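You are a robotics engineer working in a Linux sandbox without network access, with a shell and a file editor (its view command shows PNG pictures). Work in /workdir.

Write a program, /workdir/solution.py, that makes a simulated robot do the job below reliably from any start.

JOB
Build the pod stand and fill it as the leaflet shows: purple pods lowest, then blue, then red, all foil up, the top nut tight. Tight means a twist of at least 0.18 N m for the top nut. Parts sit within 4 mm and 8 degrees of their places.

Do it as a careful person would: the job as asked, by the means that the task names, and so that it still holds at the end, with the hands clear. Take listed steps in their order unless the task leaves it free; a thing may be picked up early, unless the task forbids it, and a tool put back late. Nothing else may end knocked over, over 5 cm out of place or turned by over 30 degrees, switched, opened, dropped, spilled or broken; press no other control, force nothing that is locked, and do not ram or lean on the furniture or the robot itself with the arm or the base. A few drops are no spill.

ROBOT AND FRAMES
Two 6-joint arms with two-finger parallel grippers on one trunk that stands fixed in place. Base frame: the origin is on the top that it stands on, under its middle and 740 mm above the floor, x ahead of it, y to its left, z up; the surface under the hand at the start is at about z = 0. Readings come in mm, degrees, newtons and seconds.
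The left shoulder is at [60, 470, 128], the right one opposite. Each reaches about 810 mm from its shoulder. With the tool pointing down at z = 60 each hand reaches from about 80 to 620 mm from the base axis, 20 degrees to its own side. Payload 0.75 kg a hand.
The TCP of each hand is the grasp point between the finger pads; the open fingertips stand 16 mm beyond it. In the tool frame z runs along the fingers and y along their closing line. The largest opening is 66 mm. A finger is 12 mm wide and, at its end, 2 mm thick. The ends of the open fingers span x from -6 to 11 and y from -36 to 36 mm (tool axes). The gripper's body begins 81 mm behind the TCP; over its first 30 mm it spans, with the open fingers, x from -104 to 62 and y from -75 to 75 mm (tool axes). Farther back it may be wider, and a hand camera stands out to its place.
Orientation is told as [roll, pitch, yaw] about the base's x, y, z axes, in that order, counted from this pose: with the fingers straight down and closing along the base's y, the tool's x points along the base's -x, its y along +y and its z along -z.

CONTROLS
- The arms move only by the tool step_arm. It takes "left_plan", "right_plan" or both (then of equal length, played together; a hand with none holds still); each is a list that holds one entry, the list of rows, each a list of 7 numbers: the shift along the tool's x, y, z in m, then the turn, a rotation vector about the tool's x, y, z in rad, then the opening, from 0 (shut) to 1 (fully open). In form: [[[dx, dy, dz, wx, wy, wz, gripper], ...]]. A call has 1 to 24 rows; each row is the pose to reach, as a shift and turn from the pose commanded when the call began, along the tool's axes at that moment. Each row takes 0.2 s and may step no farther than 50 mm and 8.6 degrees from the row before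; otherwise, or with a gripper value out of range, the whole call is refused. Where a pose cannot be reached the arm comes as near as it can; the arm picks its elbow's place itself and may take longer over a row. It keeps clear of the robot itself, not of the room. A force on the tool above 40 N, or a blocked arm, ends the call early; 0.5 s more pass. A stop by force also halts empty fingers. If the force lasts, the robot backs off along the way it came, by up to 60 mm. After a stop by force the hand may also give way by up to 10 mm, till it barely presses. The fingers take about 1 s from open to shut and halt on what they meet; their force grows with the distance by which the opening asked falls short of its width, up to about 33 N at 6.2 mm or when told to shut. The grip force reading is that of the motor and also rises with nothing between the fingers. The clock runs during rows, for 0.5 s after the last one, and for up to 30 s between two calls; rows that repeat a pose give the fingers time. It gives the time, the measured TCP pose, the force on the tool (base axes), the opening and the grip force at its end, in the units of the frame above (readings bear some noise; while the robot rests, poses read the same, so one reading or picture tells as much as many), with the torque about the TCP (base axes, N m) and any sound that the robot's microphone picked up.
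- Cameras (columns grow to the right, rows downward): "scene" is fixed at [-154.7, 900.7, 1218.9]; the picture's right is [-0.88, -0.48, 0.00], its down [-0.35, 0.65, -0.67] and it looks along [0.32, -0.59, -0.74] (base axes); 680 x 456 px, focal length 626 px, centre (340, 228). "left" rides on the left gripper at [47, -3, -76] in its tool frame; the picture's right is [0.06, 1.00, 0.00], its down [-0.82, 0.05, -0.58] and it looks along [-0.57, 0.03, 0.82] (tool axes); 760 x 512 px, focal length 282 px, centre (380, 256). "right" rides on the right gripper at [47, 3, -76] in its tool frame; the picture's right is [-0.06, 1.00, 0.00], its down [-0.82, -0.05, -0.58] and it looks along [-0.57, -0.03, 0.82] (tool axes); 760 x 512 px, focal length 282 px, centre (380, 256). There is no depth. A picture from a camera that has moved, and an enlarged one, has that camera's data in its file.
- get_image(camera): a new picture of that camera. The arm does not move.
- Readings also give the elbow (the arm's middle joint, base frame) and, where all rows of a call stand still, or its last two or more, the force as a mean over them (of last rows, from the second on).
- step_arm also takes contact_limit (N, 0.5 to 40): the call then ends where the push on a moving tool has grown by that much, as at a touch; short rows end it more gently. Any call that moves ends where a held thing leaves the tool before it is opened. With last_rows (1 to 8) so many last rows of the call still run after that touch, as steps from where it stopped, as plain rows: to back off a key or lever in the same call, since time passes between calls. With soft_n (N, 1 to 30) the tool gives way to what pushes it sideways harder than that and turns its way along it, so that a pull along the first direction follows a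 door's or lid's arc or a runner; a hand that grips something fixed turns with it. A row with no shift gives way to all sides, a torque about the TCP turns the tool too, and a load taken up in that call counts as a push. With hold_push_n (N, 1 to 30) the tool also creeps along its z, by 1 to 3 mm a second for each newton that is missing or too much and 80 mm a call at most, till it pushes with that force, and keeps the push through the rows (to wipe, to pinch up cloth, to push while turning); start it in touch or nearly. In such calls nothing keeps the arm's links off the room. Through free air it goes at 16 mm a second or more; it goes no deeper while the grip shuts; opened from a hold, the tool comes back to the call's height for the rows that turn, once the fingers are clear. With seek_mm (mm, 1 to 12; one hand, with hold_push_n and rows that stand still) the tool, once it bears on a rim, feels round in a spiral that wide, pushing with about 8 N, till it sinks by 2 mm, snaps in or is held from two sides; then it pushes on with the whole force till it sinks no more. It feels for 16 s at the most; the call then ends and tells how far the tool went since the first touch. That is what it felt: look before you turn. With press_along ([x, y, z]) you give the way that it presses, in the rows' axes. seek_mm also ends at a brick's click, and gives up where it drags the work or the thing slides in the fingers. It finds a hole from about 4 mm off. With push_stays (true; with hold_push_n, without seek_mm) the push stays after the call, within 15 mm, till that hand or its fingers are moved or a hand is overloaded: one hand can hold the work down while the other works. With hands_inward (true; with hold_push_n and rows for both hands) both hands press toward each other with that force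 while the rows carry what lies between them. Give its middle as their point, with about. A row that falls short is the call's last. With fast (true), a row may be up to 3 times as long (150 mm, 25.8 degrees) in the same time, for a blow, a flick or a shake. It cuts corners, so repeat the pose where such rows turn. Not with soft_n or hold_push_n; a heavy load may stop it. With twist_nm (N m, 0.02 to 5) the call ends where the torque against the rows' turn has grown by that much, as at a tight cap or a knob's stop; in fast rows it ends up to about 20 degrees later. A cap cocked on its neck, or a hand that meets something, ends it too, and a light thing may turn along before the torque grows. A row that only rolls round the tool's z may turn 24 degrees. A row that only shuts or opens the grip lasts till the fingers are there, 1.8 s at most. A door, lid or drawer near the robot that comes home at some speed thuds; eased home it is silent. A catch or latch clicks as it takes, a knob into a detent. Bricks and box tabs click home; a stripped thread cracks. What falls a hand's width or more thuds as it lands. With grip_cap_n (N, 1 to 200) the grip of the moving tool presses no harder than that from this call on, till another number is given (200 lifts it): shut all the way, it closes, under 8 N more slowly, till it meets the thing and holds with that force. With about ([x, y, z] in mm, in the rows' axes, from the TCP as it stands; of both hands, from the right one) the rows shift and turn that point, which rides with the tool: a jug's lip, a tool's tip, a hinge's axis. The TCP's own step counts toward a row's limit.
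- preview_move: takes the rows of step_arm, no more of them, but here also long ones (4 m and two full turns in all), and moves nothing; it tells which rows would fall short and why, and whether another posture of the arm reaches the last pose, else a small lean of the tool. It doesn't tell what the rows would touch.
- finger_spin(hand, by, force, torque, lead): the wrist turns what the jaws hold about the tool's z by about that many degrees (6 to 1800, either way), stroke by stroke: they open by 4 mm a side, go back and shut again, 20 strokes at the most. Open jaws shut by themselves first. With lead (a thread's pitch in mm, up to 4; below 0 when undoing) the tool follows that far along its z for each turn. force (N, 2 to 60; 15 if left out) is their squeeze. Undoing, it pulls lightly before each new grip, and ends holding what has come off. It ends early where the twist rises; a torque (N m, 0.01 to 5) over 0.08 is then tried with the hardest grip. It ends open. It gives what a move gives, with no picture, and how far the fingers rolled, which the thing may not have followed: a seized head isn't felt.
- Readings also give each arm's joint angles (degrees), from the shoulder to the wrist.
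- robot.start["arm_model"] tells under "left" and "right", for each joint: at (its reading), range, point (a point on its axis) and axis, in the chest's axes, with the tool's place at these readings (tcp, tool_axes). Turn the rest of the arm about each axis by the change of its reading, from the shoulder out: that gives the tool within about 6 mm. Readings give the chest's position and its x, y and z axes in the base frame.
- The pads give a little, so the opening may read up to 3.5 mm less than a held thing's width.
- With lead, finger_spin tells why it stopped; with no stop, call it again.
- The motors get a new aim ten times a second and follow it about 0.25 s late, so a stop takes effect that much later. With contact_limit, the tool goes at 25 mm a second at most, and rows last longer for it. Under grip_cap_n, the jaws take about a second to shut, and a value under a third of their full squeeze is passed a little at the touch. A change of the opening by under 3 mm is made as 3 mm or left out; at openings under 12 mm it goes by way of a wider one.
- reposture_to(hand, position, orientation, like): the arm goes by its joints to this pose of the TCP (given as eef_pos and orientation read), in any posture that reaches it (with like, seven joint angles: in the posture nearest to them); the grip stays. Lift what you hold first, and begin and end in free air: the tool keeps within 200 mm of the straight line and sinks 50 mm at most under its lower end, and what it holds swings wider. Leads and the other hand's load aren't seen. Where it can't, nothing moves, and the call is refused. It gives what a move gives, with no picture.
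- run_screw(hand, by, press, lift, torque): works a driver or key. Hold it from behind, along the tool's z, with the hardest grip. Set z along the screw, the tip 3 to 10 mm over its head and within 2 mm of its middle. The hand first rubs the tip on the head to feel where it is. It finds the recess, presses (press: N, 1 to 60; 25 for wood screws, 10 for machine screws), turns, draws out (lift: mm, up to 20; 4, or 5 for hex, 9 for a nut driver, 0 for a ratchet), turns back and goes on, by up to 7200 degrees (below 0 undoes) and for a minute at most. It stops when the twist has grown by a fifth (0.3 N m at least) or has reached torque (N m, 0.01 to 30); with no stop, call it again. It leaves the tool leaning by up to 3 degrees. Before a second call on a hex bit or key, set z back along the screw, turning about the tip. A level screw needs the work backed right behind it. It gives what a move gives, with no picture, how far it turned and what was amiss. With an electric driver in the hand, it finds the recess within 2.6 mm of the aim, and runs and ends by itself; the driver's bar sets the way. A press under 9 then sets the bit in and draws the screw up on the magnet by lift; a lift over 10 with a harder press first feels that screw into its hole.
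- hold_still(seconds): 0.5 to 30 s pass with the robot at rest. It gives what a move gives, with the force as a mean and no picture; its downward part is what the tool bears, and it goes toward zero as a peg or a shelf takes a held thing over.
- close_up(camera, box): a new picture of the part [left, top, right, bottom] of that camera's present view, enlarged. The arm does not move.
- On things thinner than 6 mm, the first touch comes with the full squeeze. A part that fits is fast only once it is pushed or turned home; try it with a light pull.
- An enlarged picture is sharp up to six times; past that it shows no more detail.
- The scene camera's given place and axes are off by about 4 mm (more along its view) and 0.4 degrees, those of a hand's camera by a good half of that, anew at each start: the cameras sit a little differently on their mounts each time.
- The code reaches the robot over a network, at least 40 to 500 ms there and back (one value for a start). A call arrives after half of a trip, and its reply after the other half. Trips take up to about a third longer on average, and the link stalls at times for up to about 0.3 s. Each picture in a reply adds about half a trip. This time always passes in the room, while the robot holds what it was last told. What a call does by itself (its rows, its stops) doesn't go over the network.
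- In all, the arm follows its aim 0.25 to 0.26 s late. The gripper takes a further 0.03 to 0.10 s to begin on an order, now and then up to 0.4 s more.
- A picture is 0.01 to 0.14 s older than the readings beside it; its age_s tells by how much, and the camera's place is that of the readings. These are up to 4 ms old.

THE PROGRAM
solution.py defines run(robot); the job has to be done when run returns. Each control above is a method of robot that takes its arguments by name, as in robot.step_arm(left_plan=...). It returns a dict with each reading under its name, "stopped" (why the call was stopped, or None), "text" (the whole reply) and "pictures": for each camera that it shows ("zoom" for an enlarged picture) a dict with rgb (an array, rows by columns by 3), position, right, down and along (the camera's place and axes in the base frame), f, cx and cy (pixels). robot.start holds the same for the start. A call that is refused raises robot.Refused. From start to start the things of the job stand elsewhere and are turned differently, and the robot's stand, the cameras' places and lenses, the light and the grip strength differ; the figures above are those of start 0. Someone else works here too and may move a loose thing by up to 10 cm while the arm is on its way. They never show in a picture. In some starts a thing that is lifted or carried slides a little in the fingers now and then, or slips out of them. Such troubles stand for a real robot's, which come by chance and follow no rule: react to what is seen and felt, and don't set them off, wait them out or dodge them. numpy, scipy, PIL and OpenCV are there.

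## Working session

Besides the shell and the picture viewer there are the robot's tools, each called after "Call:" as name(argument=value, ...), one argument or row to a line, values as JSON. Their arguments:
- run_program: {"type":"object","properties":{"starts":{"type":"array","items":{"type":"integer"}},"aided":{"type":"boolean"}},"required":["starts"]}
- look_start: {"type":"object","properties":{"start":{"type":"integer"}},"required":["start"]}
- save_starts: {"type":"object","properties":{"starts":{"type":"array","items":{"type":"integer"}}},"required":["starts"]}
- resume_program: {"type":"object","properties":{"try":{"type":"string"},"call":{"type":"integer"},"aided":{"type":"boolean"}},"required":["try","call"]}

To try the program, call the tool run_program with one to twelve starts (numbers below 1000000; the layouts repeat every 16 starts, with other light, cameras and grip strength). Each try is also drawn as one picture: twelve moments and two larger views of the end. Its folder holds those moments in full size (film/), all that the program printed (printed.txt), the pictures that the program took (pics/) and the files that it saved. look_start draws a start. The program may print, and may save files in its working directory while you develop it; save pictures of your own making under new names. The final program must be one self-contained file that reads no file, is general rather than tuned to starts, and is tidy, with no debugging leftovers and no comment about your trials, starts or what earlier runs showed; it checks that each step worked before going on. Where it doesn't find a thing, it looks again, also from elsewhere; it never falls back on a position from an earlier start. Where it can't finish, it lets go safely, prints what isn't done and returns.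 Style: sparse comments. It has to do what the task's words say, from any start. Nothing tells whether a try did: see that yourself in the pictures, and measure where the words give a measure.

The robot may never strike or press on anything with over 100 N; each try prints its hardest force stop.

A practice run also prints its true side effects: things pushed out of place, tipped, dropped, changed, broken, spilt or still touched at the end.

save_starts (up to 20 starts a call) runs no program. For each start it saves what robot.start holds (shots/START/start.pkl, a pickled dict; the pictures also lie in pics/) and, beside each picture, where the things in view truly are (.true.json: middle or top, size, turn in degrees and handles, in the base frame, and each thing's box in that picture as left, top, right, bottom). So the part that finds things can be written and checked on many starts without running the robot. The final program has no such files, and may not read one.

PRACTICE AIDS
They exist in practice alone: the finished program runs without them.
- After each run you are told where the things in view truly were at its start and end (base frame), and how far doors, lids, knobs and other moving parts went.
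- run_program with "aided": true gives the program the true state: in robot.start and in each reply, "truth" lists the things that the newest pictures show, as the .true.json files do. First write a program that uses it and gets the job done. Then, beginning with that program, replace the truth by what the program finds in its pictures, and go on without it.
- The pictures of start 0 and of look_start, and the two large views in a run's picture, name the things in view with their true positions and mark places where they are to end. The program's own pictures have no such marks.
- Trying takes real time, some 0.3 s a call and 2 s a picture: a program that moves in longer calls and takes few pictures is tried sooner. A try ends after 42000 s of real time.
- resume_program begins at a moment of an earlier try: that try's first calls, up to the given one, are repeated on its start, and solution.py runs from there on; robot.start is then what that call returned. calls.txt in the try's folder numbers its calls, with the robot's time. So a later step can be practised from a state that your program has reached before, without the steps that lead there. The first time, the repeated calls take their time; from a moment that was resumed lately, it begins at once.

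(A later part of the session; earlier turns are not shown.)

```bash
cd /workdir; cat src/30_arm.py src/40_world.py
```

```text
# ---------------------------------------------------------------- arms

UPPER, FORE, HAND, BEND = 305.94, 300.0, 199.7, 11.31 * DEG
JOINT_RANGE = np.array([(-168, 168), (-100, 66), (10, 168), (-168, 168), (20, 120), (-168, 168)]) * DEG
OPEN = 66.0
# how far the joint zeros, the foot's place and lean and the camera's mount may be from what is read
ERROR_SPREAD = np.r_[np.array([0.5, 0.5, 0.5, 3, 3, 3]) * DEG, 7, 7, 3, 0.3 * DEG, 0.3 * DEG, 3, 3, 3, [0.3 * DEG] * 3]


def tool_of(q):
    fore = rz(q[0]) @ ry(q[1] + q[2])
    R = fore @ rz(q[3]) @ ry(q[4]) @ rz(q[5])
    return pose(UPPER * (rz(q[0]) @ ry(q[1] + BEND))[:, 2] + FORE * fore[:, 2] + HAND * R[:, 2], R)


def joints_of(T):
    wrist = T[:3, 3] - HAND * T[:3, 2]
    d = np.linalg.norm(wrist)
    lean = np.arctan2(np.hypot(wrist[0], wrist[1]), wrist[2])
    a, b = (np.arccos(np.clip((u * u + d * d - v * v) / (2 * u * d), -1, 1)) for u, v in ((UPPER, FORE), (FORE, UPPER)))
    swing = np.arctan2(wrist[1], wrist[0])
    M = (rz(swing) @ ry(lean + b)).T @ T[:3, :3]
    return np.array([swing, lean - a - BEND, a + b + BEND, np.arctan2(M[1, 2], M[0, 2]),
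                     np.arccos(np.clip(M[2, 2], -1, 1)), np.arctan2(M[2, 1], -M[2, 0])]) if a > 0 else None


class Friction:
    """Learns by how much each motor's aim has to lead its joint."""

    def __init__(self):
        self.extra = np.zeros((6, 2))  # added to the sag and to the drag
        self.cov = np.tile(np.eye(2) * (0.15 * DEG) ** 2, (6, 1, 1))

    def band(self, q):
        T = tool_of(q)
        out = rz(q[0])[:, 0]
        load = (UPPER * np.sin(q[1] + BEND) + out @ (2 * T[:3, 3] - HAND * T[:3, 2])) / 1070
        sag = np.array([0, -1.05 * load, -0.57, 0, -0.45 * out @ T[:3, 2], 0]) * DEG
        drag = np.array([0.25, 0.7 * max(load, 0.3), 0.42, 0.12, 0.13, 0.25]) * DEG
        return sag + self.extra[:, 0], np.maximum(drag + self.extra[:, 1], 0.03 * DEG)

    def learn(self, before, q, aim, side):
        sag, drag = self.band(q)
        surprise = aim - q - sag - side * drag
        travel = min(np.abs(q - before).max() / (20 * DEG), 1)
        for j in np.flatnonzero((np.abs(side) > 0.99) & (((q - before) * side > 0.3 * DEG) | (surprise * side > 0))):
            P = self.cov[j] + np.diag([0.02 + 0.06 * travel, 0.015]) ** 2 * DEG ** 2
            h = np.array([1, side[j]])
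            gain = P @ h / (h @ P @ h + ((0.09 if j < 3 else 0.18) * DEG) ** 2)
            self.extra[j] = np.clip(self.extra[j] + gain * surprise[j], -0.7 * DEG, 0.7 * DEG)
            self.cov[j] = P - np.outer(gain, h @ P)


class Interrupted(Trouble):
    """The robot ended a move early."""


class Arm:
    def __init__(self, robot, side):
        self.robot, self.side = robot, side
        self.sign = 1 if side == "left" else -1
        self.shoulder = pose((60, 470 * self.sign, 128))
        self.errors = np.zeros(len(ERROR_SPREAD))
        self.friction = Friction()
        self.opening = OPEN
        self.held = self.grip = self.grasp = self.aim = None
        self.attempts = 0  # to seat the held thing
        self.note(robot.start)
        picture = robot.start["pictures"][side]
        self.white = table_colour(picture["rgb"])
        self.mount = inverse(self.shoulder @ tool_of(self.q)) @ View(picture, self.white).told

    def note(self, reply):
        self.reply = reply
        R = Rotation.from_euler("xyz", self.reading("orientation"), degrees=True).as_matrix() @ TOOL_DOWN
        self.q = joints_of(inverse(self.shoulder) @ pose(self.reading("eef_pos"), R))
        self.width = float(self.reading("grip_width"))

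    def reading(self, name):
        return np.array(self.reply[f"{self.side}_{name}"], float)

    def foot(self, errors):
        return nudged(self.shoulder, errors[6:9], (errors[9], errors[10], 0))

    def tool(self, q=None, errors=None):
        """Where the tool truly is at these joint readings."""
        q, errors = self.q if q is None else q, self.errors if errors is None else errors
        return self.foot(errors) @ tool_of(q + errors[:6])

    def camera(self, q, errors):
        return self.tool(q, errors) @ self.mount @ pose(errors[11:14], turn(errors[14:17]))

    def joints(self, T):
        q = joints_of(inverse(self.foot(self.errors)) @ T)
        if q is not None:
            q = q - self.errors[:6]
            if (JOINT_RANGE[:, 0] < q).all() and (q < JOINT_RANGE[:, 1]).all():
                return q

    def load(self):
        """Where the held thing is."""
        return self.tool() @ self.grasp

    def look(self, towards=None, zoom=1.0):
        """A picture, enlarged around a point if one is given."""
        if towards is None:
            picture = self.robot.get_image(camera=self.side)["pictures"][self.side]
        else:
            whole = View(self.robot.start["pictures"][self.side], self.white)
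            whole.T = self.camera(self.q, self.errors)
            half = whole.size / zoom / 2
            middle = np.clip(whole.project(towards)[0], half, whole.size - half)
            box = [int(round(v)) for v in np.r_[middle - half, middle + half]]
            picture = self.robot.close_up(camera=self.side, box=box)["pictures"]["zoom"]
        view = View(picture, self.white)
        view.arm = self
        view.q = self.q = joints_of(inverse(self.shoulder) @ view.told @ inverse(self.mount))
        view.T = self.camera(self.q, self.errors)
        view.fingers = [(finger_shape(self.width), self.tool())]
        return view

    def anchor(self):
        """Gives the motors a known aim at the place where the arm is."""
        aim = self.q + self.friction.band(self.q)[0]
        T = self.shoulder @ tool_of(aim)
        angles = Rotation.from_matrix(T[:3, :3] @ TOOL_DOWN).as_euler("xyz", degrees=True)
        try:
            self.note(self.robot.reposture_to(hand=self.side, position=T[:3, 3].tolist(), orientation=angles.tolist(),
                                              like=self.reading("joint angles").tolist()))
        except self.robot.Refused:
            aim = self.q
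        self.aim = aim

    def play(self, aims, **options):
        back = inverse(tool_of(self.aim))
        steps = [back @ tool_of(aim) for aim in aims]
        rows = [np.r_[T[:3, 3] / 1000, turn_of(T[:3, :3]), self.opening / OPEN].tolist() for T in steps]
        try:
            self.note(self.robot.step_arm(**{self.side + "_plan": [rows]}, **options))
        except self.robot.Refused as refusal:
            self.aim = None
            raise Trouble(f"a move was refused: {refusal}")
        self.aim = aims[-1]
        if self.reply["stopped"] or "out of reach" in self.reply["text"]:
            self.aim = None
            raise Interrupted(self.reply["stopped"] or "a pose is out of reach")

    def follow(self, path, stride=34.0, touching=False, **options):
        """Eases through a list of joint positions, at most stride mm a row."""
        fine = [self.q]
        for q in path:
            fine += list(np.linspace(fine[-1], q, 2 + int(np.abs(q - fine[-1]).max() / (3 * DEG)))[1:])
        tools = [tool_of(q) for q in fine]
        steps = np.array([difference(B, A) for A, B in zip(tools, tools[1:])])
        rows = np.maximum(np.linalg.norm(steps[:, :3], axis=1) / stride,
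                          np.linalg.norm(steps[:, 3:], axis=1) / min(stride * 0.5 * DEG, 6.3 * DEG))
        along = np.r_[0, np.cumsum(rows + 1e-9)]
        bounds = np.linspace(0, along[-1], 2 + int(along[-1] / 20))
        for begin, end in zip(bounds, bounds[1:]):
            n = int(np.ceil(end - begin))
            shares = np.r_[0.5, np.ones(n - 1), 0.5] if n > 1 else np.ones(1)
            marks = begin + (end - begin) * np.cumsum(shares) / shares.sum()
            stations = [np.array([np.interp(m, along, c) for c in np.transpose(fine)]) for m in marks]
            self.lead(stations, touching, **options)

    def lead(self, stations, touching=False, **options):
        """One row for each station, with the motors aimed ahead by what weight and friction take."""
        if any(q is None for q in stations):
            raise Trouble("a pose is out of reach")
        if self.aim is None:
            self.anchor()
        before = last = self.q
        sag, drag = self.friction.band(last)
        side = np.clip((self.aim - last - sag) / drag, -1, 1)
        aims = []
        for q in stations:
            side = np.clip(side + (q - last) / (np.array([3, 3, 4, 15, 15, 25]) * 0.01 * DEG), -1, 1)
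            sag, drag = self.friction.band(q)
            aims.append(q + sag + 0.95 * side * drag)
            last = q
        self.play(aims + aims[-1:], **options)
        if not touching:
            self.friction.learn(before, self.q, self.aim, side)

    def line(self, T, start=None):
        """Joint positions along the straight way to a tool pose, or None where it is out of reach."""
        start = self.tool() if start is None else start
        d = difference(T, start)
        n = 1 + int(max(np.linalg.norm(d[:3]) / 8, np.linalg.norm(d[3:]) / (4 * DEG)))
        path = [self.joints(nudged(start, d[:3] * k / n, d[3:] * k / n)) for k in range(1, n + 1)]
        return None if any(q is None for q in path) else path

    def glide(self, T, stride=16.0, start=None, **options):
        path = self.line(T, start)
        if path is None:
            raise Trouble("a pose is out of reach")
        self.follow(path, stride, **options)

    def settle(self, T, within=0.6, tries=5):
        for _ in range(tries):
            d = difference(T, self.tool()) / (1, 1, 1.5, 1.2 * DEG, 1.2 * DEG, 1.2 * DEG)
            if max(np.linalg.norm(d[:3]), np.linalg.norm(d[3:])) < within:
                break
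            self.glide(T, 8.0)

    def set_fingers(self, opening, force=200):
        if self.aim is None:
            self.anchor()
        self.opening = min(opening, OPEN)
        self.play([self.aim] * 2, grip_cap_n=force)


# ---------------------------------------------------------------- calibration

def group_sightings(views, within):
    """Sorts the fits of all views into things; returns the things and rows of (view, thing, fit)."""
    things, rows = [], []
    for k, fit in sorted(((k, fit) for k, view in enumerate(views) for fit in view.fits), key=lambda row: -row[1].size):
        seen = views[k].T @ inverse(fit.eye) @ fit.T
        alike = [(apart(seen, thing.T), i) for i, thing in enumerate(things)
                 if thing.kind.colour == fit.kind.colour and abs(thing.kind.height - fit.kind.height) < 5]
        distance, i = min(alike, default=(np.inf, 0))
        if distance > within:
            i = len(things)
            things.append(Thing(fit.kind, level(seen), fit.size))
        if things[i].kind is fit.kind:
            rows.append((k, i, fit))
    return things, rows


def adjust(arms, views, within):
    """Finds the arms' errors and the things' places that best explain all the views together."""
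    things, rows = group_sightings(views, within)
    n = len(ERROR_SPREAD)
    jitter = np.r_[[0.4] * 3, [0.08 * DEG] * 3]
    prior = np.r_[np.tile(ERROR_SPREAD, 2), np.tile(jitter, len(views)), np.tile((300, 300, 3), len(things))]
    x = np.zeros(len(prior))
    x[:2 * n] = np.concatenate([arm.errors for arm in arms])
    first_thing = 2 * n + 6 * len(views)
    for looseness in (8, 8, 4, 2, 1, 0.5, 0.3, 0.3):
        H, g, cameras = np.diag(prior ** -2), -x / prior ** 2, []
        for k, view in enumerate(views):
            own = arms.index(view.arm) * n + np.arange(n)
            shake = 2 * n + 6 * k + np.arange(6)
            C = view.arm.camera(view.q, x[own])
            rates = np.array([difference(view.arm.camera(view.q, x[own] + d), C) for d in np.eye(n) * 1e-5]).T * 1e5
            cameras.append((nudged(C, x[shake[:3]], x[shake[3:]]), np.c_[rates, np.eye(6)], np.r_[own, shake]))
        for k, i, fit in rows:
            C, rates, columns = cameras[k]
            place = first_thing + 3 * i + np.arange(3)
            seen = C @ inverse(fit.eye) @ fit.T
            T = nudged(things[i].T, (*x[place[:2]], 0), UP * x[place[2]])
            r = difference(seen, matched(fit.kind, T, seen))
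            lever = np.eye(6)
            lever[:3, 3:] = np.cross(np.eye(3), seen[:3, 3] - C[:3, 3]).T
            J = np.c_[lever @ rates, -np.eye(6)[:, [0, 1, 5]]]
            yaw_doubt = {TIER: 0.4, POST: 3, BASE: 3}.get(fit.kind, 300) * DEG
            W = np.linalg.inv(2 * fit.cov + spread(looseness, (1.5 * DEG, 1.5 * DEG, yaw_doubt + looseness * 0.3 * DEG)))
            W /= 1 + (r @ W @ r / 12) ** 2 if looseness < 8 else 1 + r @ W @ r / 60
            columns = np.r_[columns, place]
            H[np.ix_(columns, columns)] += J.T @ W @ J
            g[columns] -= J.T @ W @ r
        x += np.linalg.solve(H, g)
    for a, arm in enumerate(arms):
        arm.errors = x[a * n:(a + 1) * n]
    for view in views:
        view.T = view.arm.camera(view.q, view.arm.errors)
        view.fingers = [(finger_shape(OPEN), view.arm.tool(view.q))]
    cov = np.linalg.inv(H)
    return [cov[a * n:(a + 1) * n, a * n:(a + 1) * n] for a in range(2)]


# ---------------------------------------------------------------- the room

# tool poses (x, y, z, heading, tilt) of the right arm that show its half of the table; mirrored for the left
LOOKOUTS = [(330, -100, 200, 60, 28), (440, -110, 200, 15, 25), (390, -230, 200, -30, 8), (420, -390, 210, 5, 12),
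            (300, -250, 200, 100, 10), (250, -120, 190, 115, 22), (350, -150, 170, 50, -2), (270, -290, 215, 30, -22),
            (380, -410, 195, -40, -20), (290, -420, 220, -20, -24), (150, -210, 260, 5, -20)]
PARKED = (300, -400, 230, 15, -10)
RAIL_ENDS = np.array([(0, 64, -89, 46), (0, -64, -89, 46)], float)  # the robot keeps these farther from its body
FIXED = np.array([(0, 0, 55, 900)] + [(705, y, 42, 110) for y in range(110, 540, 35)], float)


def lookout(arm, x, y, z, heading, tilt):
    return arm.joints(hand_pose((x, -arm.sign * y, z), -arm.sign * heading * DEG, tilt * DEG))


def hand_balls(width):
    """Balls (x, y, z, radius) that cover the hand, in the tool frame."""
    z = np.linspace(16, -58, 9)
    across, thick = (np.interp(-z, (-16, 25, 58), v) for v in ((6, 14, 17), (2, 22, 34)))
    fingers = [np.c_[a * across + 2, side * (width / 2 + b * thick), z, 0 * z]
               for a in (-1, 0, 1) for b in (0, 1) for side in (-1, 1)]
    rail = [(x, y, -89, 17) for x in (-11, 11) for y in np.linspace(-64, 64, 8)]
    sliders = [(x, side * (width / 2 + y), -69, 15) for x in (-10, 10) for y in (8, 24) for side in (-1, 1)]
    cameras = [(48, 0, -84, 20), (28, 0, -88, 18), (-45, 0, -128, 24), (-80, -13, -121, 32), (-80, 13, -121, 32)]
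    return np.vstack(fingers + [rail, sliders, cameras, [(0, 0, z, 43) for z in (-118, -145, -172, -HAND)]])


def thing_balls(kind):
    rims = [ring(r - 3, z, int(6 + r / 2)) + (x, y, 0) for x, y, r, top in kind.drums for z in (3, top - 3)]
    points = np.vstack(rims + [[(x, y, 3) for x, y in kind.drums[:, :2]], ring(kind.radius / 2, 3, 12)])
    return np.c_[points, np.full(len(points), 3.0)]


def moved_balls(T, balls):
    return np.c_[carry(T, balls[:, :3]), balls[:, 3]]


def link_balls(arm, q):
    """Balls along the forearm and the upper arm."""
    foot, (swing, shoulder, elbow) = arm.foot(arm.errors), (q + arm.errors[:6])[:3]
    knee, bend, fore = ((rz(swing) @ ry(a))[:, 2] for a in (shoulder, shoulder + BEND, shoulder + elbow))
    points = [UPPER * bend + s * fore for s in np.linspace(FORE - 50, 0, 5)] + [s * knee for s in np.linspace(300, 0, 6)]
    return np.c_[carry(foot, points), np.full(len(points), 38.0)]


def gap_to_drums(balls, drums):
    side = np.hypot(balls[:, :1] - drums[:, 0], balls[:, 1:2] - drums[:, 1]) - drums[:, 2]
    above = balls[:, 2:3] - drums[:, 3]
    outside = np.hypot(np.maximum(side, 0), np.maximum(above, 0))
    return (outside + np.minimum(np.maximum(side, above), 0) - balls[:, 3:]).min(initial=np.inf)


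def gap_to_balls(balls, others):
    return (cdist(balls[:, :3], others[:, :3]) - balls[:, 3:] - others[:, 3]).min()


def gap_to_room(balls):
    x, y, z, r = balls.T
    leaflet = np.maximum.reduce([0.9 * (568 - x) + 0.42 * z, y + 45, z - 290])
    return min((np.minimum(leaflet, y + 606) - r).min(), gap_to_drums(balls, FIXED))


def span(a, b):
    """The length of a joint move, with the wrist counting less."""
    return np.abs((b - a) / (1.5, 1.5, 1.5, 5, 4, 6)).max()


def detour(arm, goal, clear):
    """Grows trees of clear moves from both ends until they meet; returns the way, or None."""
    def grow(tree, target):
        path = min(tree, key=lambda path: span(path[-1], target))
        for q in np.linspace(path[-1], target, 2 + int(span(path[-1], target) / (6 * DEG)))[1:]:
            if not clear(path[-1], q):
                break
            path = path + [q]
            tree.append(path)
        return path

    rng, trees = np.random.default_rng(0), ([[arm.q]], [[goal]])
    for n in range(1500):
        place, heading, tilt = rng.uniform((120, -480, 80), (560, 480, 380)), rng.uniform(0, 360), rng.uniform(-20, 45)
        target = arm.joints(hand_pose(place, heading * DEG, tilt * DEG))
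        if target is None:
            continue
        first = grow(trees[n % 2], target)
        second = grow(trees[1 - n % 2], first[-1])
        if span(first[-1], second[-1]) < 1e-6:
            path, way = second + first[::-1] if n % 2 else first + second[::-1], []
            while len(path) > 1:
                path = path[next((k for k in range(len(path) - 1, 1, -1) if clear(path[0], path[k])), 1):]
                way.append(path[0])
            return way


class Thing:
    def __init__(self, kind, T, size=0.0):
        self.kind, self.T, self.size = kind, T, size

    def stands(self):
        return lean_of(self.T) < 6 * DEG and self.T[2, 3] < 6

    def drums(self):
        if lean_of(self.T) < 20 * DEG:
            drums = self.kind.drums
            return np.c_[carry(self.T, drums[:, :3] * (1, 1, 0))[:, :2], drums[:, 2], drums[:, 3] + self.T[2, 3]]
        balls = moved_balls(self.T, thing_balls(self.kind))
        return np.c_[balls[:, :2], np.full(len(balls), 6), balls[:, 2] + 3]


def level(T, z=0.0):
    return standing(T[0, 3], T[1, 3], z, yaw_of(T))


def grounded(T, cov):
    """The likeliest pose near T that stands flat on the table."""
    known = [2, 3, 4]
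    change = cov[:, known] @ np.linalg.solve(cov[np.ix_(known, known)] + np.diag([0.3, 1e-5, 1e-5]),
                                             difference(level(T), T)[known])
    return level(nudged(T, change[:3], change[3:]))


def matched(kind, T, like):
    """Of the poses that look the same as T, the one nearest to like."""
    yaw = yaw_of(inverse(T) @ like)
    return T @ standing(0, 0, 0, yaw - wrap(yaw, QUARTER) if kind.square else yaw)


class Bench:
    """The two arms and what is known of the things on the table."""

    def __init__(self, robot):
        self.robot = robot
        self.arms = [Arm(robot, "left"), Arm(robot, "right")]
        self.loose, self.built = [], []
        self.gone = []  # things as they were last thought to be
        self.tried = []  # the grips tried since the stand last grew

    def other(self, arm):
        return self.arms[arm is self.arms[0]]

    def room(self, arm, width=None, without=(), load=None, floor=0.0, alone=False):
        """A function that tells how far the arm keeps from everything at given joint positions."""
        own = hand_balls(max(arm.width, arm.opening) if width is None else width)
        if load:
            own = np.vstack([own, moved_balls(load[1], thing_balls(load[0]))])
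        drums = np.vstack([np.zeros((0, 4))] + [t.drums() for t in self.loose + self.built if t not in without])
        other = self.other(arm)
        other_at = lookout(other, *PARKED) if alone else other.q
        partner = np.vstack([link_balls(other, other_at), moved_balls(other.tool(other_at), hand_balls(OPEN))[::3]])
        feet = np.array([(*a.shoulder[:2, 3], r, top) for a in self.arms for r, top in ((108, 25), (90, 165))])

        def clearance(q):
            H = arm.tool(q)
            hand, links = moved_balls(H, own), link_balls(arm, q)
            both = np.vstack([hand, links[:5]])
            solid = hand if floor else hand[hand[:, 3] > 5]
            return min(gap_to_drums(both, drums), gap_to_room(both), gap_to_drums(hand, feet),
                       gap_to_drums(moved_balls(H, RAIL_ENDS), feet[1::2]),
                       gap_to_balls(both, partner) - 20, gap_to_balls(hand, links[6:]),
                       (solid[:, 2] - solid[:, 3]).min() - floor, 3 * (links[5, 1] + 566) if arm.sign < 0 else np.inf)
        return clearance

    def route(self, arm, goal):
        """Joint positions that lead to the goal well clear of everything."""
        clearance = self.room(arm, load=arm.held and (arm.held.kind, arm.grasp), floor=28)
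        ends = [(arm.tool(q)[:3, 3], clearance(q) - 2) for q in (arm.q, goal)]

        def clear(a, b, margin=25):
            for q in np.linspace(a, b, 2 + int(span(a, b) / DEG))[1:]:
                p = arm.tool(q)[:3, 3]
                if clearance(q) < min(margin, *(gap + margin * np.linalg.norm(p - end) / 100 for end, gap in ends)):
                    return False
            return True

        def above(q, dz):
            T = raised(arm.tool(q), dz)
            inward = unit((arm.shoulder - T)[:3, 3] * (1, 1, 0))
            options = (arm.joints(nudged(T, inward * d)) for d in (0, 30, 60, 100))
            return next((option for option in options if option is not None), q)

        def ways():
            yield [goal]
            for dz in (40, 80, 130, 180):
                start, middle, end = (above(q, dz) for q in (arm.q, (arm.q + goal) / 2, goal))
                yield from ([middle, goal], [start, goal], [end, goal], [start, end, goal])

        way = next((way for way in ways() if all(map(clear, [arm.q] + way, way))), None)
        way = way or detour(arm, goal, clear) or detour(arm, goal, lambda a, b: clear(a, b, 15))
        if not way:
            raise Trouble("there is no clear way for the arm")
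        return way

    def go(self, arm, goal, stride=34.0):
        if goal is None:
            raise Trouble("a pose is out of reach")
        for _ in range(3):
            for q in self.route(arm, goal):
                arm.follow([q], stride)
            if np.abs(arm.q - goal).max() < 2.5 * DEG:
                return
            arm.aim = None
        raise Trouble("the arm did not get where it was sent")

    def park(self, arm):
        goal = lookout(arm, *PARKED)
        if np.abs(arm.q - goal).max() > 8 * DEG:
            self.go(arm, goal)

    def survey(self):
        """Looks over the table with both hands, learning the arms' errors and where the things are."""
        views = []
        for arm in self.arms:
            self.park(self.other(arm))
            for spot in LOOKOUTS:
                self.go(arm, lookout(arm, *spot))
                views.append(arm.look())
        for slack, rounds in ((15, (50, 20)), (6, (12,))):
            for view in views:
                view.fits = view.find(slack)
            for within in rounds:
                adjust(self.arms, views, within)
        for view in views:
            self.take_in(view, view.fits)

    def forget(self, thing):
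        self.gone.append(thing)
        if thing in self.loose:
            self.loose.remove(thing)

    def refuted(self, fit):
        """Whether closer looks have twice failed to find the thing that a fit shows."""
        return sum(thing.kind is fit.kind and np.abs(thing.T - fit.T)[:3, 3].max() < 9 for thing in self.gone) > 1

    def take_in(self, view, fits):
        """Brings the list of loose things up to date with what a view shows."""
        found = []
        for fit in fits:
            T = grounded(view.T @ inverse(fit.eye) @ fit.T, fit.cov)
            if self.built and (fit.kind is BASE or apart(T, self.built[0].T) < 60):
                if fit.kind is BASE and len(self.built) == 1 and apart(T, self.built[0].T) > 6:
                    self.built[0].T = T
                continue
            if self.refuted(fit):
                continue
            same = min(self.loose, key=lambda thing: apart(T, thing.T), default=None)
            doubt = np.clip(3000 / fit.size, 8, 30)
            if same is None or apart(T, same.T) > max(doubt, 25):
                same = Thing(fit.kind, T)
                self.loose.append(same)
            if fit.size > 0.7 * same.size or apart(T, same.T) > doubt:
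                same.kind, same.T, same.size = fit.kind, T, fit.size
            found.append(same)
        everything = self.loose + self.built
        for thing in [t for t in self.loose if t not in found]:
            if view.shows_bare(thing.kind, thing.T, outlines(t for t in everything if t is not thing)):
                self.forget(thing)
```

```bash
cd /workdir; cat src/50_plan.py src/60_watch.py
```

```text
# ---------------------------------------------------------------- choosing grips

class Grip:
    """The point at this height on a thing's axis is held this far beyond the TCP."""

    def __init__(self, height, beyond, width, spare, force):
        self.height, self.beyond, self.width, self.force = height, beyond, width, force
        self.taking, self.leaving = width + spare, width + 9

    def hand(self, T, heading, tilt):
        return hand_pose(carry(T, self.height * UP), heading, tilt) @ pose((-2, 0, -self.beyond))

    def holds(self, width):
        return abs(width - self.width) < (self.taking - self.width) / 2


GRIPS = {TIER: Grip(8, 13, 32, 11, 200), POST: Grip(33, 4, 28, 16, 200), TOP_POST: Grip(33, 4, 28, 16, 200),
         LID: Grip(10.5, 13, 32, 16, 200), NUT: Grip(17.5, 9, 28, 16, 200),
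         **{pod: Grip(26.4, 9, 38, 15, 8) for pod in PODS}}
FALLEN_GRIPS = {POST: Grip(30, 9, 28, 18, 200), TOP_POST: Grip(30, 9, 28, 18, 200), NUT: Grip(16, 11, 28, 18, 200),
                **{pod: Grip(12, 7, 34, 20, 8) for pod in PODS}}
FINGERTIPS = np.array([(x, y, 16) for x in (-4, 8) for y in (-20, 20)], float)
HEADINGS = np.arange(24) * 15 * DEG
TILTS = np.array([26, 19, 33, 11, 40, 2, 47, -10, -20]) * DEG
ALL_TILTS = np.arange(-42, 57, 7) * DEG
LIFT = 55


class Seat:
    """Where a thing is to go, and how far it sinks from the first touch until it is there."""

    def __init__(self, T, depth=0.0):
        self.T, self.depth = T, depth
        self.hover = max(depth + 17, 38)


class Option:
    """A way to take a thing; span is the angle that the nut can be turned by in one stroke."""

    def __init__(self, cost, thing, arm, grip, heading, tilt, span=0.0):
        self.cost, self.thing, self.arm, self.grip, self.heading, self.tilt = cost, thing, arm, grip, heading, tilt
        self.span, self.T = span, thing.T

    def resembles(self, other):
        return (self.arm is other.arm and apart(self.T, other.T) < 15 and abs(self.tilt - other.tilt) < 10 * DEG
                and abs(wrap(self.heading - other.heading)) < 35 * DEG)


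def drawn_back(H):
    return raised(H, 28) @ pose((0, 0, -42))


def strain(q):
    """Grows as the arm nears full stretch, a straight wrist or a joint's end."""
    q = q / DEG
    excess = [38 - q[2], 40 - q[4], (q[4] - 105) / 2, (abs(q[3]) - 40) / 3, (abs(q[5]) - 60) / 6, (q[2] - 140) / 2]
    return (np.maximum(excess, 0) ** 2).sum() / 100 + abs(q[5]) / 150


def regrips(kind, T):
    """Rows of (cost, heading, tilt, pitch): grips on a thing and the turns that bring it towards upright."""
    lean, lie = lean_of(T), lie_of(T)
    if lean < 10 * DEG or kind.radius > 30:
        turns = [(0, yaw_of(T) + h, 0) for h in (HEADINGS[3::6] if kind is TIER else HEADINGS)]
    elif lean > 150 * DEG:
        turns = [(0, h, side * 82 * DEG) for h in HEADINGS for side in (-1, 1)]
    else:
        pitches = [(rest / (8 * DEG), min(lean, 100 * DEG) - rest) for rest in np.arange(0, min(kind.steady, lean), 10 * DEG)]
        turns = [(cost, lie + np.pi * (side < 0), side * pitch) for side in (-1, 1) for cost, pitch in pitches + [(12, 0)]]
        turns += [(18, h, 0) for h in HEADINGS[::2] if kind.height < 30]
    return [(cost + ((tilt + pitch / 2 - 12 * DEG) / (25 * DEG)) ** 2, heading, tilt, pitch)
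            for tilt in ALL_TILTS for cost, heading, pitch in turns if -45 * DEG < tilt + pitch < 60 * DEG]


class Planner(Bench):
    def cheapest(self, options):
        return min((option for option in options if np.isfinite(option.cost)), default=None,
                   key=lambda option: option.cost + 4 * sum(map(option.resembles, self.tried)))

    def rater(self, arm, thing, width, lift):
        """A function that rates a tool pose for taking or leaving the thing; inf where it cannot be done."""
        clearance = self.room(arm, width, without=[thing], alone=True)

        def rate(H):
            joints = []
            for T in (raised(H, lift), H, drawn_back(H), raised(H, 15)):
                joints.append(arm.joints(T))
                if joints[-1] is None or carry(T, FINGERTIPS)[:, 2].min() < 0:
                    return np.inf
            gap = min(clearance(q) for q in joints)
            return max(map(strain, joints)) + max(0, 10 - gap) ** 2 / 16 if gap > 1.5 else np.inf
        return rate

    def direct_options(self, thing, seats):
        """The ways to take an upright thing that also serve to seat it."""
        kind, grip = thing.kind, GRIPS[thing.kind]
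        usable = [k for k in range(24) if kind is not TIER or k % 6 == 3]

        def costs(rate, T, tilt):
            table = np.full(24, np.inf)
            table[usable] = [rate(grip.hand(T, yaw_of(T) + HEADINGS[k], tilt)) for k in usable]
            return table

        for arm in self.arms if lean_of(thing.T) < 10 * DEG else ():
            take, leave = self.rater(arm, thing, grip.taking, LIFT), self.rater(arm, thing, grip.leaving, seats[0].hover)
            for tilt in TILTS:
                taking = costs(take, thing.T, tilt)
                if np.isinf(taking).all():
                    continue
                leaving = np.min([costs(leave, seat.T, tilt) for seat in seats], 0)
                keyed = np.tile(leaving.reshape(4, 6).min(0), 4)
                leaving = keyed if kind.square else keyed.max() if kind is TOP_POST else leaving.min()
                total = taking + leaving + ((tilt - 24 * DEG) / (12 * DEG)) ** 2 + max(0, -arm.sign * thing.T[1, 3]) / 100
                yield from (Option(total[k], thing, arm, grip, yaw_of(thing.T) + HEADINGS[k], tilt) for k in usable)

    def free_spots(self, arm, thing):
        """A few roomy places on the table, well within the arm's reach and away from the stand."""
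        x, y = (a.ravel() for a in np.mgrid[150:541:15, -420:421:15])
        drums = np.vstack([t.drums() for t in self.loose + self.built if t is not thing] + [FIXED])
        gap = (np.hypot(x[:, None] - drums[:, 0], y[:, None] - drums[:, 1]) - drums[:, 2]).min(1) - thing.kind.radius
        stand, reach = (np.hypot(x - T[0, 3], y - T[1, 3]) for T in (self.built[0].T, arm.shoulder))
        away = np.hypot(x - thing.T[0, 3], y - thing.T[1, 3])
        cost = np.abs(reach - 480) + 0.2 * away + 4 * np.maximum(70 - gap, 0) + 3 * np.maximum(230 - stand, 0)
        cost[(gap < 22) | (stand < 165) | (np.hypot(x, y) < 190) | ((x + thing.kind.radius > 510) & (y < 0))] = np.inf
        spots = []
        while len(spots) < 3 and np.isfinite(cost).any():
            i = cost.argmin()
            spots.append(np.array([x[i], y[i], 0.0]))
            cost[np.hypot(x - x[i], y - y[i]) < 90] = np.inf
        return spots

    def shifting_options(self, thing):
        """The ways to take a thing and leave it at a free place, turned towards upright if it is not."""
        kind, upright = thing.kind, lean_of(thing.T) < 40 * DEG
        grip = GRIPS[kind] if upright else FALLEN_GRIPS.get(kind)
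        for arm in self.arms if grip else ():
            take, leave = self.rater(arm, thing, grip.taking, LIFT), self.rater(arm, thing, grip.leaving, 38)
            spots, rated = self.free_spots(arm, thing), {}
            for cost, heading, tilt, pitch in regrips(kind, thing.T) if spots else ():
                H = grip.hand(thing.T, heading, tilt)
                cost += take(H)
                if np.isinf(cost):
                    continue
                R = rz(yaw_of(thing.T)) if upright and not pitch else turn(-pitch * H[:3, 1]) @ thing.T[:3, :3]
                if (tilt, pitch) not in rated:
                    rated[tilt, pitch] = min(leave(kind.resting(rz(yaw) @ R, spot) @ inverse(thing.T) @ H)
                                             for spot in spots for yaw in HEADINGS[::2])
                yield Option(cost + rated[tilt, pitch], thing, arm, grip, heading, tilt)

    def seating(self, arm, seats):
        """The seat and its turn that suit the thing as it is held and, if it is left lying, its next grip; or None."""
        kind = arm.held.kind
        rate = self.rater(arm, arm.held, arm.grip.leaving, seats[0].hover)

        def cost_of(T):
            cost = rate(T @ inverse(arm.grasp))
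            if np.isinf(cost) or lean_of(T) < 40 * DEG or kind not in FALLEN_GRIPS:
                return cost
            return cost + min(50, *(extra + rate(FALLEN_GRIPS[kind].hand(T, heading, tilt))
                                    for extra, heading, tilt, _ in regrips(kind, T) if extra < 12))

        keyed = seats[0].depth and (kind.square or kind is TOP_POST)
        cost, i, yaw = min((cost_of(turned(seat.T, yaw)), i, yaw)
                           for i, seat in enumerate(seats) for yaw in (HEADINGS[::6] if keyed else HEADINGS))
        return Seat(turned(seats[i].T, yaw), seats[i].depth) if np.isfinite(cost) else None

    def landing(self, arm):
        """A free place where the held thing can be left standing or, if its grip does not allow that, lying."""
        kind, spots = arm.held.kind, self.free_spots(arm, arm.held)
        postures = [np.eye(4)] + [hand_pose(UP, 0, tilt) @ arm.grasp for tilt in ALL_TILTS]
        postures.sort(key=lambda T: min(lean_of(T), kind.steady + abs(lean_of(T) - 85 * DEG)))
        for posture in postures if spots else ():
            places = [kind.resting(posture[:3, :3], spot) for spot in spots]
            lowest = carry(places[0] @ inverse(arm.grasp), FINGERTIPS)[:, 2].min()
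            if seat := self.seating(arm, [Seat(raised(T, np.clip(1 - lowest, 0, 6))) for T in places]):
                return seat
        raise Trouble(f"there is no place to leave the {kind.name}")

    def strokes(self, nut):
        """The ways to turn the nut; the longer, the cheaper."""
        grip = GRIPS[NUT]
        for arm in self.arms:
            rate = self.rater(arm, nut, grip.taking, 12)
            for tilt in TILTS[TILTS > 15 * DEG]:
                costs = np.tile([rate(grip.hand(nut.T, heading, tilt)) for heading in HEADINGS], 2)
                yield from (Option(costs[k:k + n + 1].max() - n, nut, arm, grip, (k + n) * 15 * DEG, tilt, span=n * 15 * DEG)
                            for k in range(24) for n in range(3, 8))

    def viewpoints(self, point, arms):
        """Arms and joint positions that show a point from different sides, the easiest first."""
        rows, chosen = [], []
        for arm in arms:
            clearance = self.room(arm, OPEN, floor=60, alone=True)
            for heading in HEADINGS:
                for tilt in np.array([-20, 0, 20, 40]) * DEG:
                    q = arm.joints(hand_pose(point, heading, tilt) @ pose((-5, 0, -115)))
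                    if q is not None and clearance(q) > 15:
                        rows.append((strain(q) + ((tilt - 12 * DEG) / (30 * DEG)) ** 2, heading, arm, q))
        for cost, heading, arm, q in sorted(rows, key=lambda row: row[0]):
            if cost < 12 and all(abs(wrap(heading - other)) > 55 * DEG for other, _, _ in chosen):
                chosen.append((heading, arm, q))
        return [(arm, q) for _, arm, q in chosen[:4]]

    def lookouts(self, point):
        """Arms and joint positions that show the whole table between them, those near a point first."""
        rows = []
        for arm in self.arms:
            clearance = self.room(arm, OPEN, alone=True)
            for x, y, z, heading, tilt in LOOKOUTS:
                options = (lookout(arm, x, y, z + dz, heading, tilt) for dz in (0, 50, 100))
                q = next((q for q in options if q is not None and clearance(q) > 20), None)
                if q is not None:
                    rows.append((arm.sign * point[1] < 0, np.hypot(x - point[0], -arm.sign * y - point[1]), arm, q))
        return [row[2:] for row in sorted(rows, key=lambda row: row[:2])]


# ---------------------------------------------------------------- keeping track

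STEPS = [TIER] + [PODS[0]] * 4 + [POST, TIER] + [PODS[1]] * 4 + [POST, TIER] + [PODS[2]] * 4 + [TOP_POST, LID, NUT]
CUP_FLOOR = 4.0
THREAD = 7.3  # the nut slides down the stud until it is this high above the lid


class Watcher(Planner):
    def parts(self, *kinds):
        return [thing for thing in self.built if thing.kind in kinds]

    def steps_left(self):
        left = list(STEPS)
        for thing in self.built[1:]:
            left.remove(thing.kind)
        return left

    def seats_for(self, kind):
        if kind in PODS:
            cups = [self.parts(TIER)[PODS.index(kind)].T @ pose(cup + CUP_FLOOR * UP) for cup in CUPS]
            return [Seat(T, TIER.height - CUP_FLOOR) for T in cups if all(apart(T, pod.T) > 15 for pod in self.parts(kind))]
        if kind in (LID, NUT):
            post = self.parts(TOP_POST)[0].T
            return [Seat(raised(post, 44), 29) if kind is LID else Seat(raised(post, 61 + THREAD), 12 - THREAD)]
        peg = self.parts(BASE, POST)[-1]
        foot = peg.kind.height - 30
        return [Seat(raised(peg.T, foot), 30) if kind is TIER else Seat(raised(peg.T, foot + 14), 16)]

    def uppermost(self):
        """The top tier with its peg and all that is on it."""
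        tiers = self.parts(TIER)
        return [thing for thing in self.built if not tiers or thing.T[2, 3] > tiers[-1].T[2, 3] - 44.5]

    def top(self):
        return np.r_[self.built[0].T[:2, 3], max(thing.T[2, 3] + thing.kind.drums[0, 3] for thing in self.built)]

    def strays(self):
        """Loose things that lie on the stand."""
        return [thing for thing in self.loose
                if apart(thing.T, self.built[0].T) < 85 and carry(thing.T, thing.kind.core)[2] > thing.kind.core[2] + 9]

    def missing(self, kind):
        held = [arm.held for arm in self.arms if arm.held]
        return sum(thing.kind is kind for thing in self.loose + self.built + held) < kind.count

    def around(self, arm, without=None):
        """Outlines of all that may hide a thing from this arm's camera."""
        things = outlines(thing for thing in self.loose + self.built if thing is not without)
        return things + [(arm.held.kind.shape, arm.load())] if arm.held else things

    def scan(self, arm):
        view = arm.look()
        cover = outlines(self.built + [thing for thing in self.loose if not thing.stands()])
        self.take_in(view, view.find(3, cover + ([(arm.held.kind.shape, arm.load())] if arm.held else [])))
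        return view

    def scan_from(self, arm, q):
        self.park(self.other(arm))
        arm.opening = OPEN
        self.go(arm, q)
        return self.scan(arm)

    def spot(self, view, kind):
        """Notes a missing thing that the view shows fallen."""
        fit = self.missing(kind) and view.find_fallen(kind, self.loose + self.built, self.built)
        if fit and not self.refuted(fit):
            self.loose.append(Thing(kind, fit.T, fit.size))

    def sight(self, view, thing):
        """Measures a loose thing closely; False if it is not there."""
        if thing.stands():
            prior = spread((6, 6, 1), np.array([0.4, 0.4, 6]) * DEG)
        else:
            prior = spread((5, 5, 5 if thing in self.strays() else 2), 8 * DEG)
        fit = view.fit_well(thing.kind, thing.T, prior, 4, self.around(view.arm, thing), 3 if thing.stands() else 15)
        if fit.good < thing.kind.fair or fit.seen < 0.3:
            return False
        thing.T, thing.size = fit.T, fit.size
        if thing.stands():
            thing.T = level(fit.T)
        return True

    def sight_held(self, view):
        """Measures how a thing sits in the fingers; False if it is not seen there."""
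        arm, kind = view.arm, view.arm.held.kind
        guess, closing = arm.load(), arm.tool()[:3, 1]
        axes = np.c_[unit(np.cross(closing, guess[:3, 2])), closing, guess[:3, 2]]
        near, far = (spread((3 * k, 1.5, 3 * k), np.array([1.5, 4, 4 if kind.square else 0.01]) * k * DEG, axes) for k in (1, 3))
        fit = view.fit_near_or_far(kind, guess, near, far, 5, outlines(self.built))
        if fit.good > kind.fair:
            arm.grasp = inverse(arm.tool()) @ fit.T
        return fit.good > kind.fair

    def outline_of_stand(self):
        frame = level(self.built[0].T, self.top()[2])
        return Assembly([(shape, inverse(frame) @ T) for shape, T in outlines(self.uppermost())]), frame

    def move_stand(self, change):
        for thing in self.built:
            thing.T = change @ thing.T

    def sight_stand(self, view):
        """Follows the stand by its upper parts; returns how the view shows it moved, None if it is not there."""
        stand, frame = self.outline_of_stand()
        cover = outlines(self.strays()) + ([(view.arm.held.kind.shape, view.arm.load())] if view.arm.held else [])
        fit = view.fit_well(stand, frame, spread((2, 2, 1), np.array([0.25, 0.25, 2]) * DEG), 3, cover, 4)
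        if fit.size < (90 if fit.good > 0.7 else 200):
            return np.eye(4)
        if fit.good < 0.33:
            return None
        flat = level(fit.T, frame[2, 3])
        self.move_stand(flat @ inverse(frame))
        view.T = flat @ inverse(fit.T) @ view.T
        return fit.T @ inverse(frame)

    def find_stand(self, view):
        """Looks for the stand within a hand's width of where it was."""
        stand, frame = self.outline_of_stand()
        prior = spread((15, 15, 1), np.array([0.25, 0.25, 15]) * DEG)
        fits = [view.fit(stand, nudged(frame, (x, y, 0), UP * yaw * DEG), prior, 10) for yaw in (0, 30, -30)
                for x in range(-100, 101, 25) for y in range(-100, 101, 25) if np.hypot(x, y) < 115]
        fit = max(fits, key=lambda fit: fit.good * min(fit.size, 600))
        if fit.good > 0.45 and fit.size > 300:
            self.move_stand(level(fit.T, frame[2, 3]) @ inverse(frame))
            return self.sight_stand(view)

    def judge(self, view, thing, T):
        """Whether a thing is at this pose (None if the view cannot tell), and the pose that it is seen in."""
        kind = thing.kind
        near, far = (spread((1.5 * k, 1.5 * k, 2 + 2 * k), np.array([3, 3, 4 if kind.square else 0.01]) * k * DEG) for k in (1, 3))
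        fit = view.fit_near_or_far(kind, T, near, far, 4, self.around(view.arm, thing))
        aside, height, lean = (6.5, 4.5, 9) if kind in PODS else (4.0, 3.0, 5)
        there = apart(fit.T, T) < aside and abs(fit.T[2, 3] - T[2, 3]) < height and lean_of(fit.T) < lean * DEG
        unclear = fit.seen < 0.45 or (there and 0.35 < fit.good < kind.fair)
        return None if unclear else bool(there and fit.good > kind.fair), fit.T

    def adopt(self, view, thing):
        """Adds a thing to the stand if it is the next one and is seen in its seat."""
        if thing not in self.strays() or thing.kind is not self.steps_left()[0]:
            return False
        seat = min(self.seats_for(thing.kind), key=lambda seat: apart(seat.T, thing.T))
        there, seen = self.judge(view, thing, matched(thing.kind, seat.T, thing.T))
        if there:
            thing.T = standing(*seat.T[:3, 3], yaw_of(seen))
            self.loose.remove(thing)
            self.built.append(thing)
        return bool(there)

    def exposed(self):
        """The parts of the stand that nothing covers."""
        tiers, lids = self.parts(TIER), self.parts(LID)
        return [thing for thing in self.built[1:] if thing.T[2, 3] > (lids or tiers)[-1].T[2, 3] - 1]

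    def inspect(self):
        """Makes sure where the stand is, and takes the parts that have left their seats off its list."""
        doubts, found = dict.fromkeys(self.exposed(), 0), False
        for arm, q in self.viewpoints(self.top(), [arm for arm in self.arms if not arm.held]):
            view = self.scan_from(arm, q)
            for kind in KINDS:
                self.spot(view, kind)
            if self.sight_stand(view) is None and self.find_stand(view) is None:
                continue
            found = True
            for thing in list(doubts):
                there, _ = self.judge(view, thing, thing.T)
                if there:
                    del doubts[thing]
                elif there is not None:
                    doubts[thing] += 1
            for thing in self.strays():
                self.adopt(view, thing)
            if not doubts:
                break
        if not found:
            raise Trouble("the stand was not found")
        for thing in [thing for thing in doubts if doubts[thing] > 1]:
            for gone in [t for t in self.built if t is thing or (thing.kind not in PODS and t.T[2, 3] > thing.T[2, 3])]:
                self.built.remove(gone)
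                self.forget(gone)

    def search(self, kind):
        """Looks for a thing, first around the place where it was last seen and then all over the table."""
        x, y = next((thing.T[:2, 3] for thing in reversed(self.gone) if thing.kind is kind), np.reshape(TABLE, (2, 2)).mean(1))
        point = np.array([x, y, 15])
        places = self.viewpoints(point, self.arms)[:3] + self.lookouts(point)
        if self.built and np.hypot(*(point - self.top())[:2]) < 130:
            places = self.viewpoints(self.top(), self.arms)[:2] + places
        for arm, q in places:
            self.spot(self.scan_from(arm, q), kind)
            if not self.missing(kind):
                return
        raise Trouble(f"a {kind.name} was not found")
```

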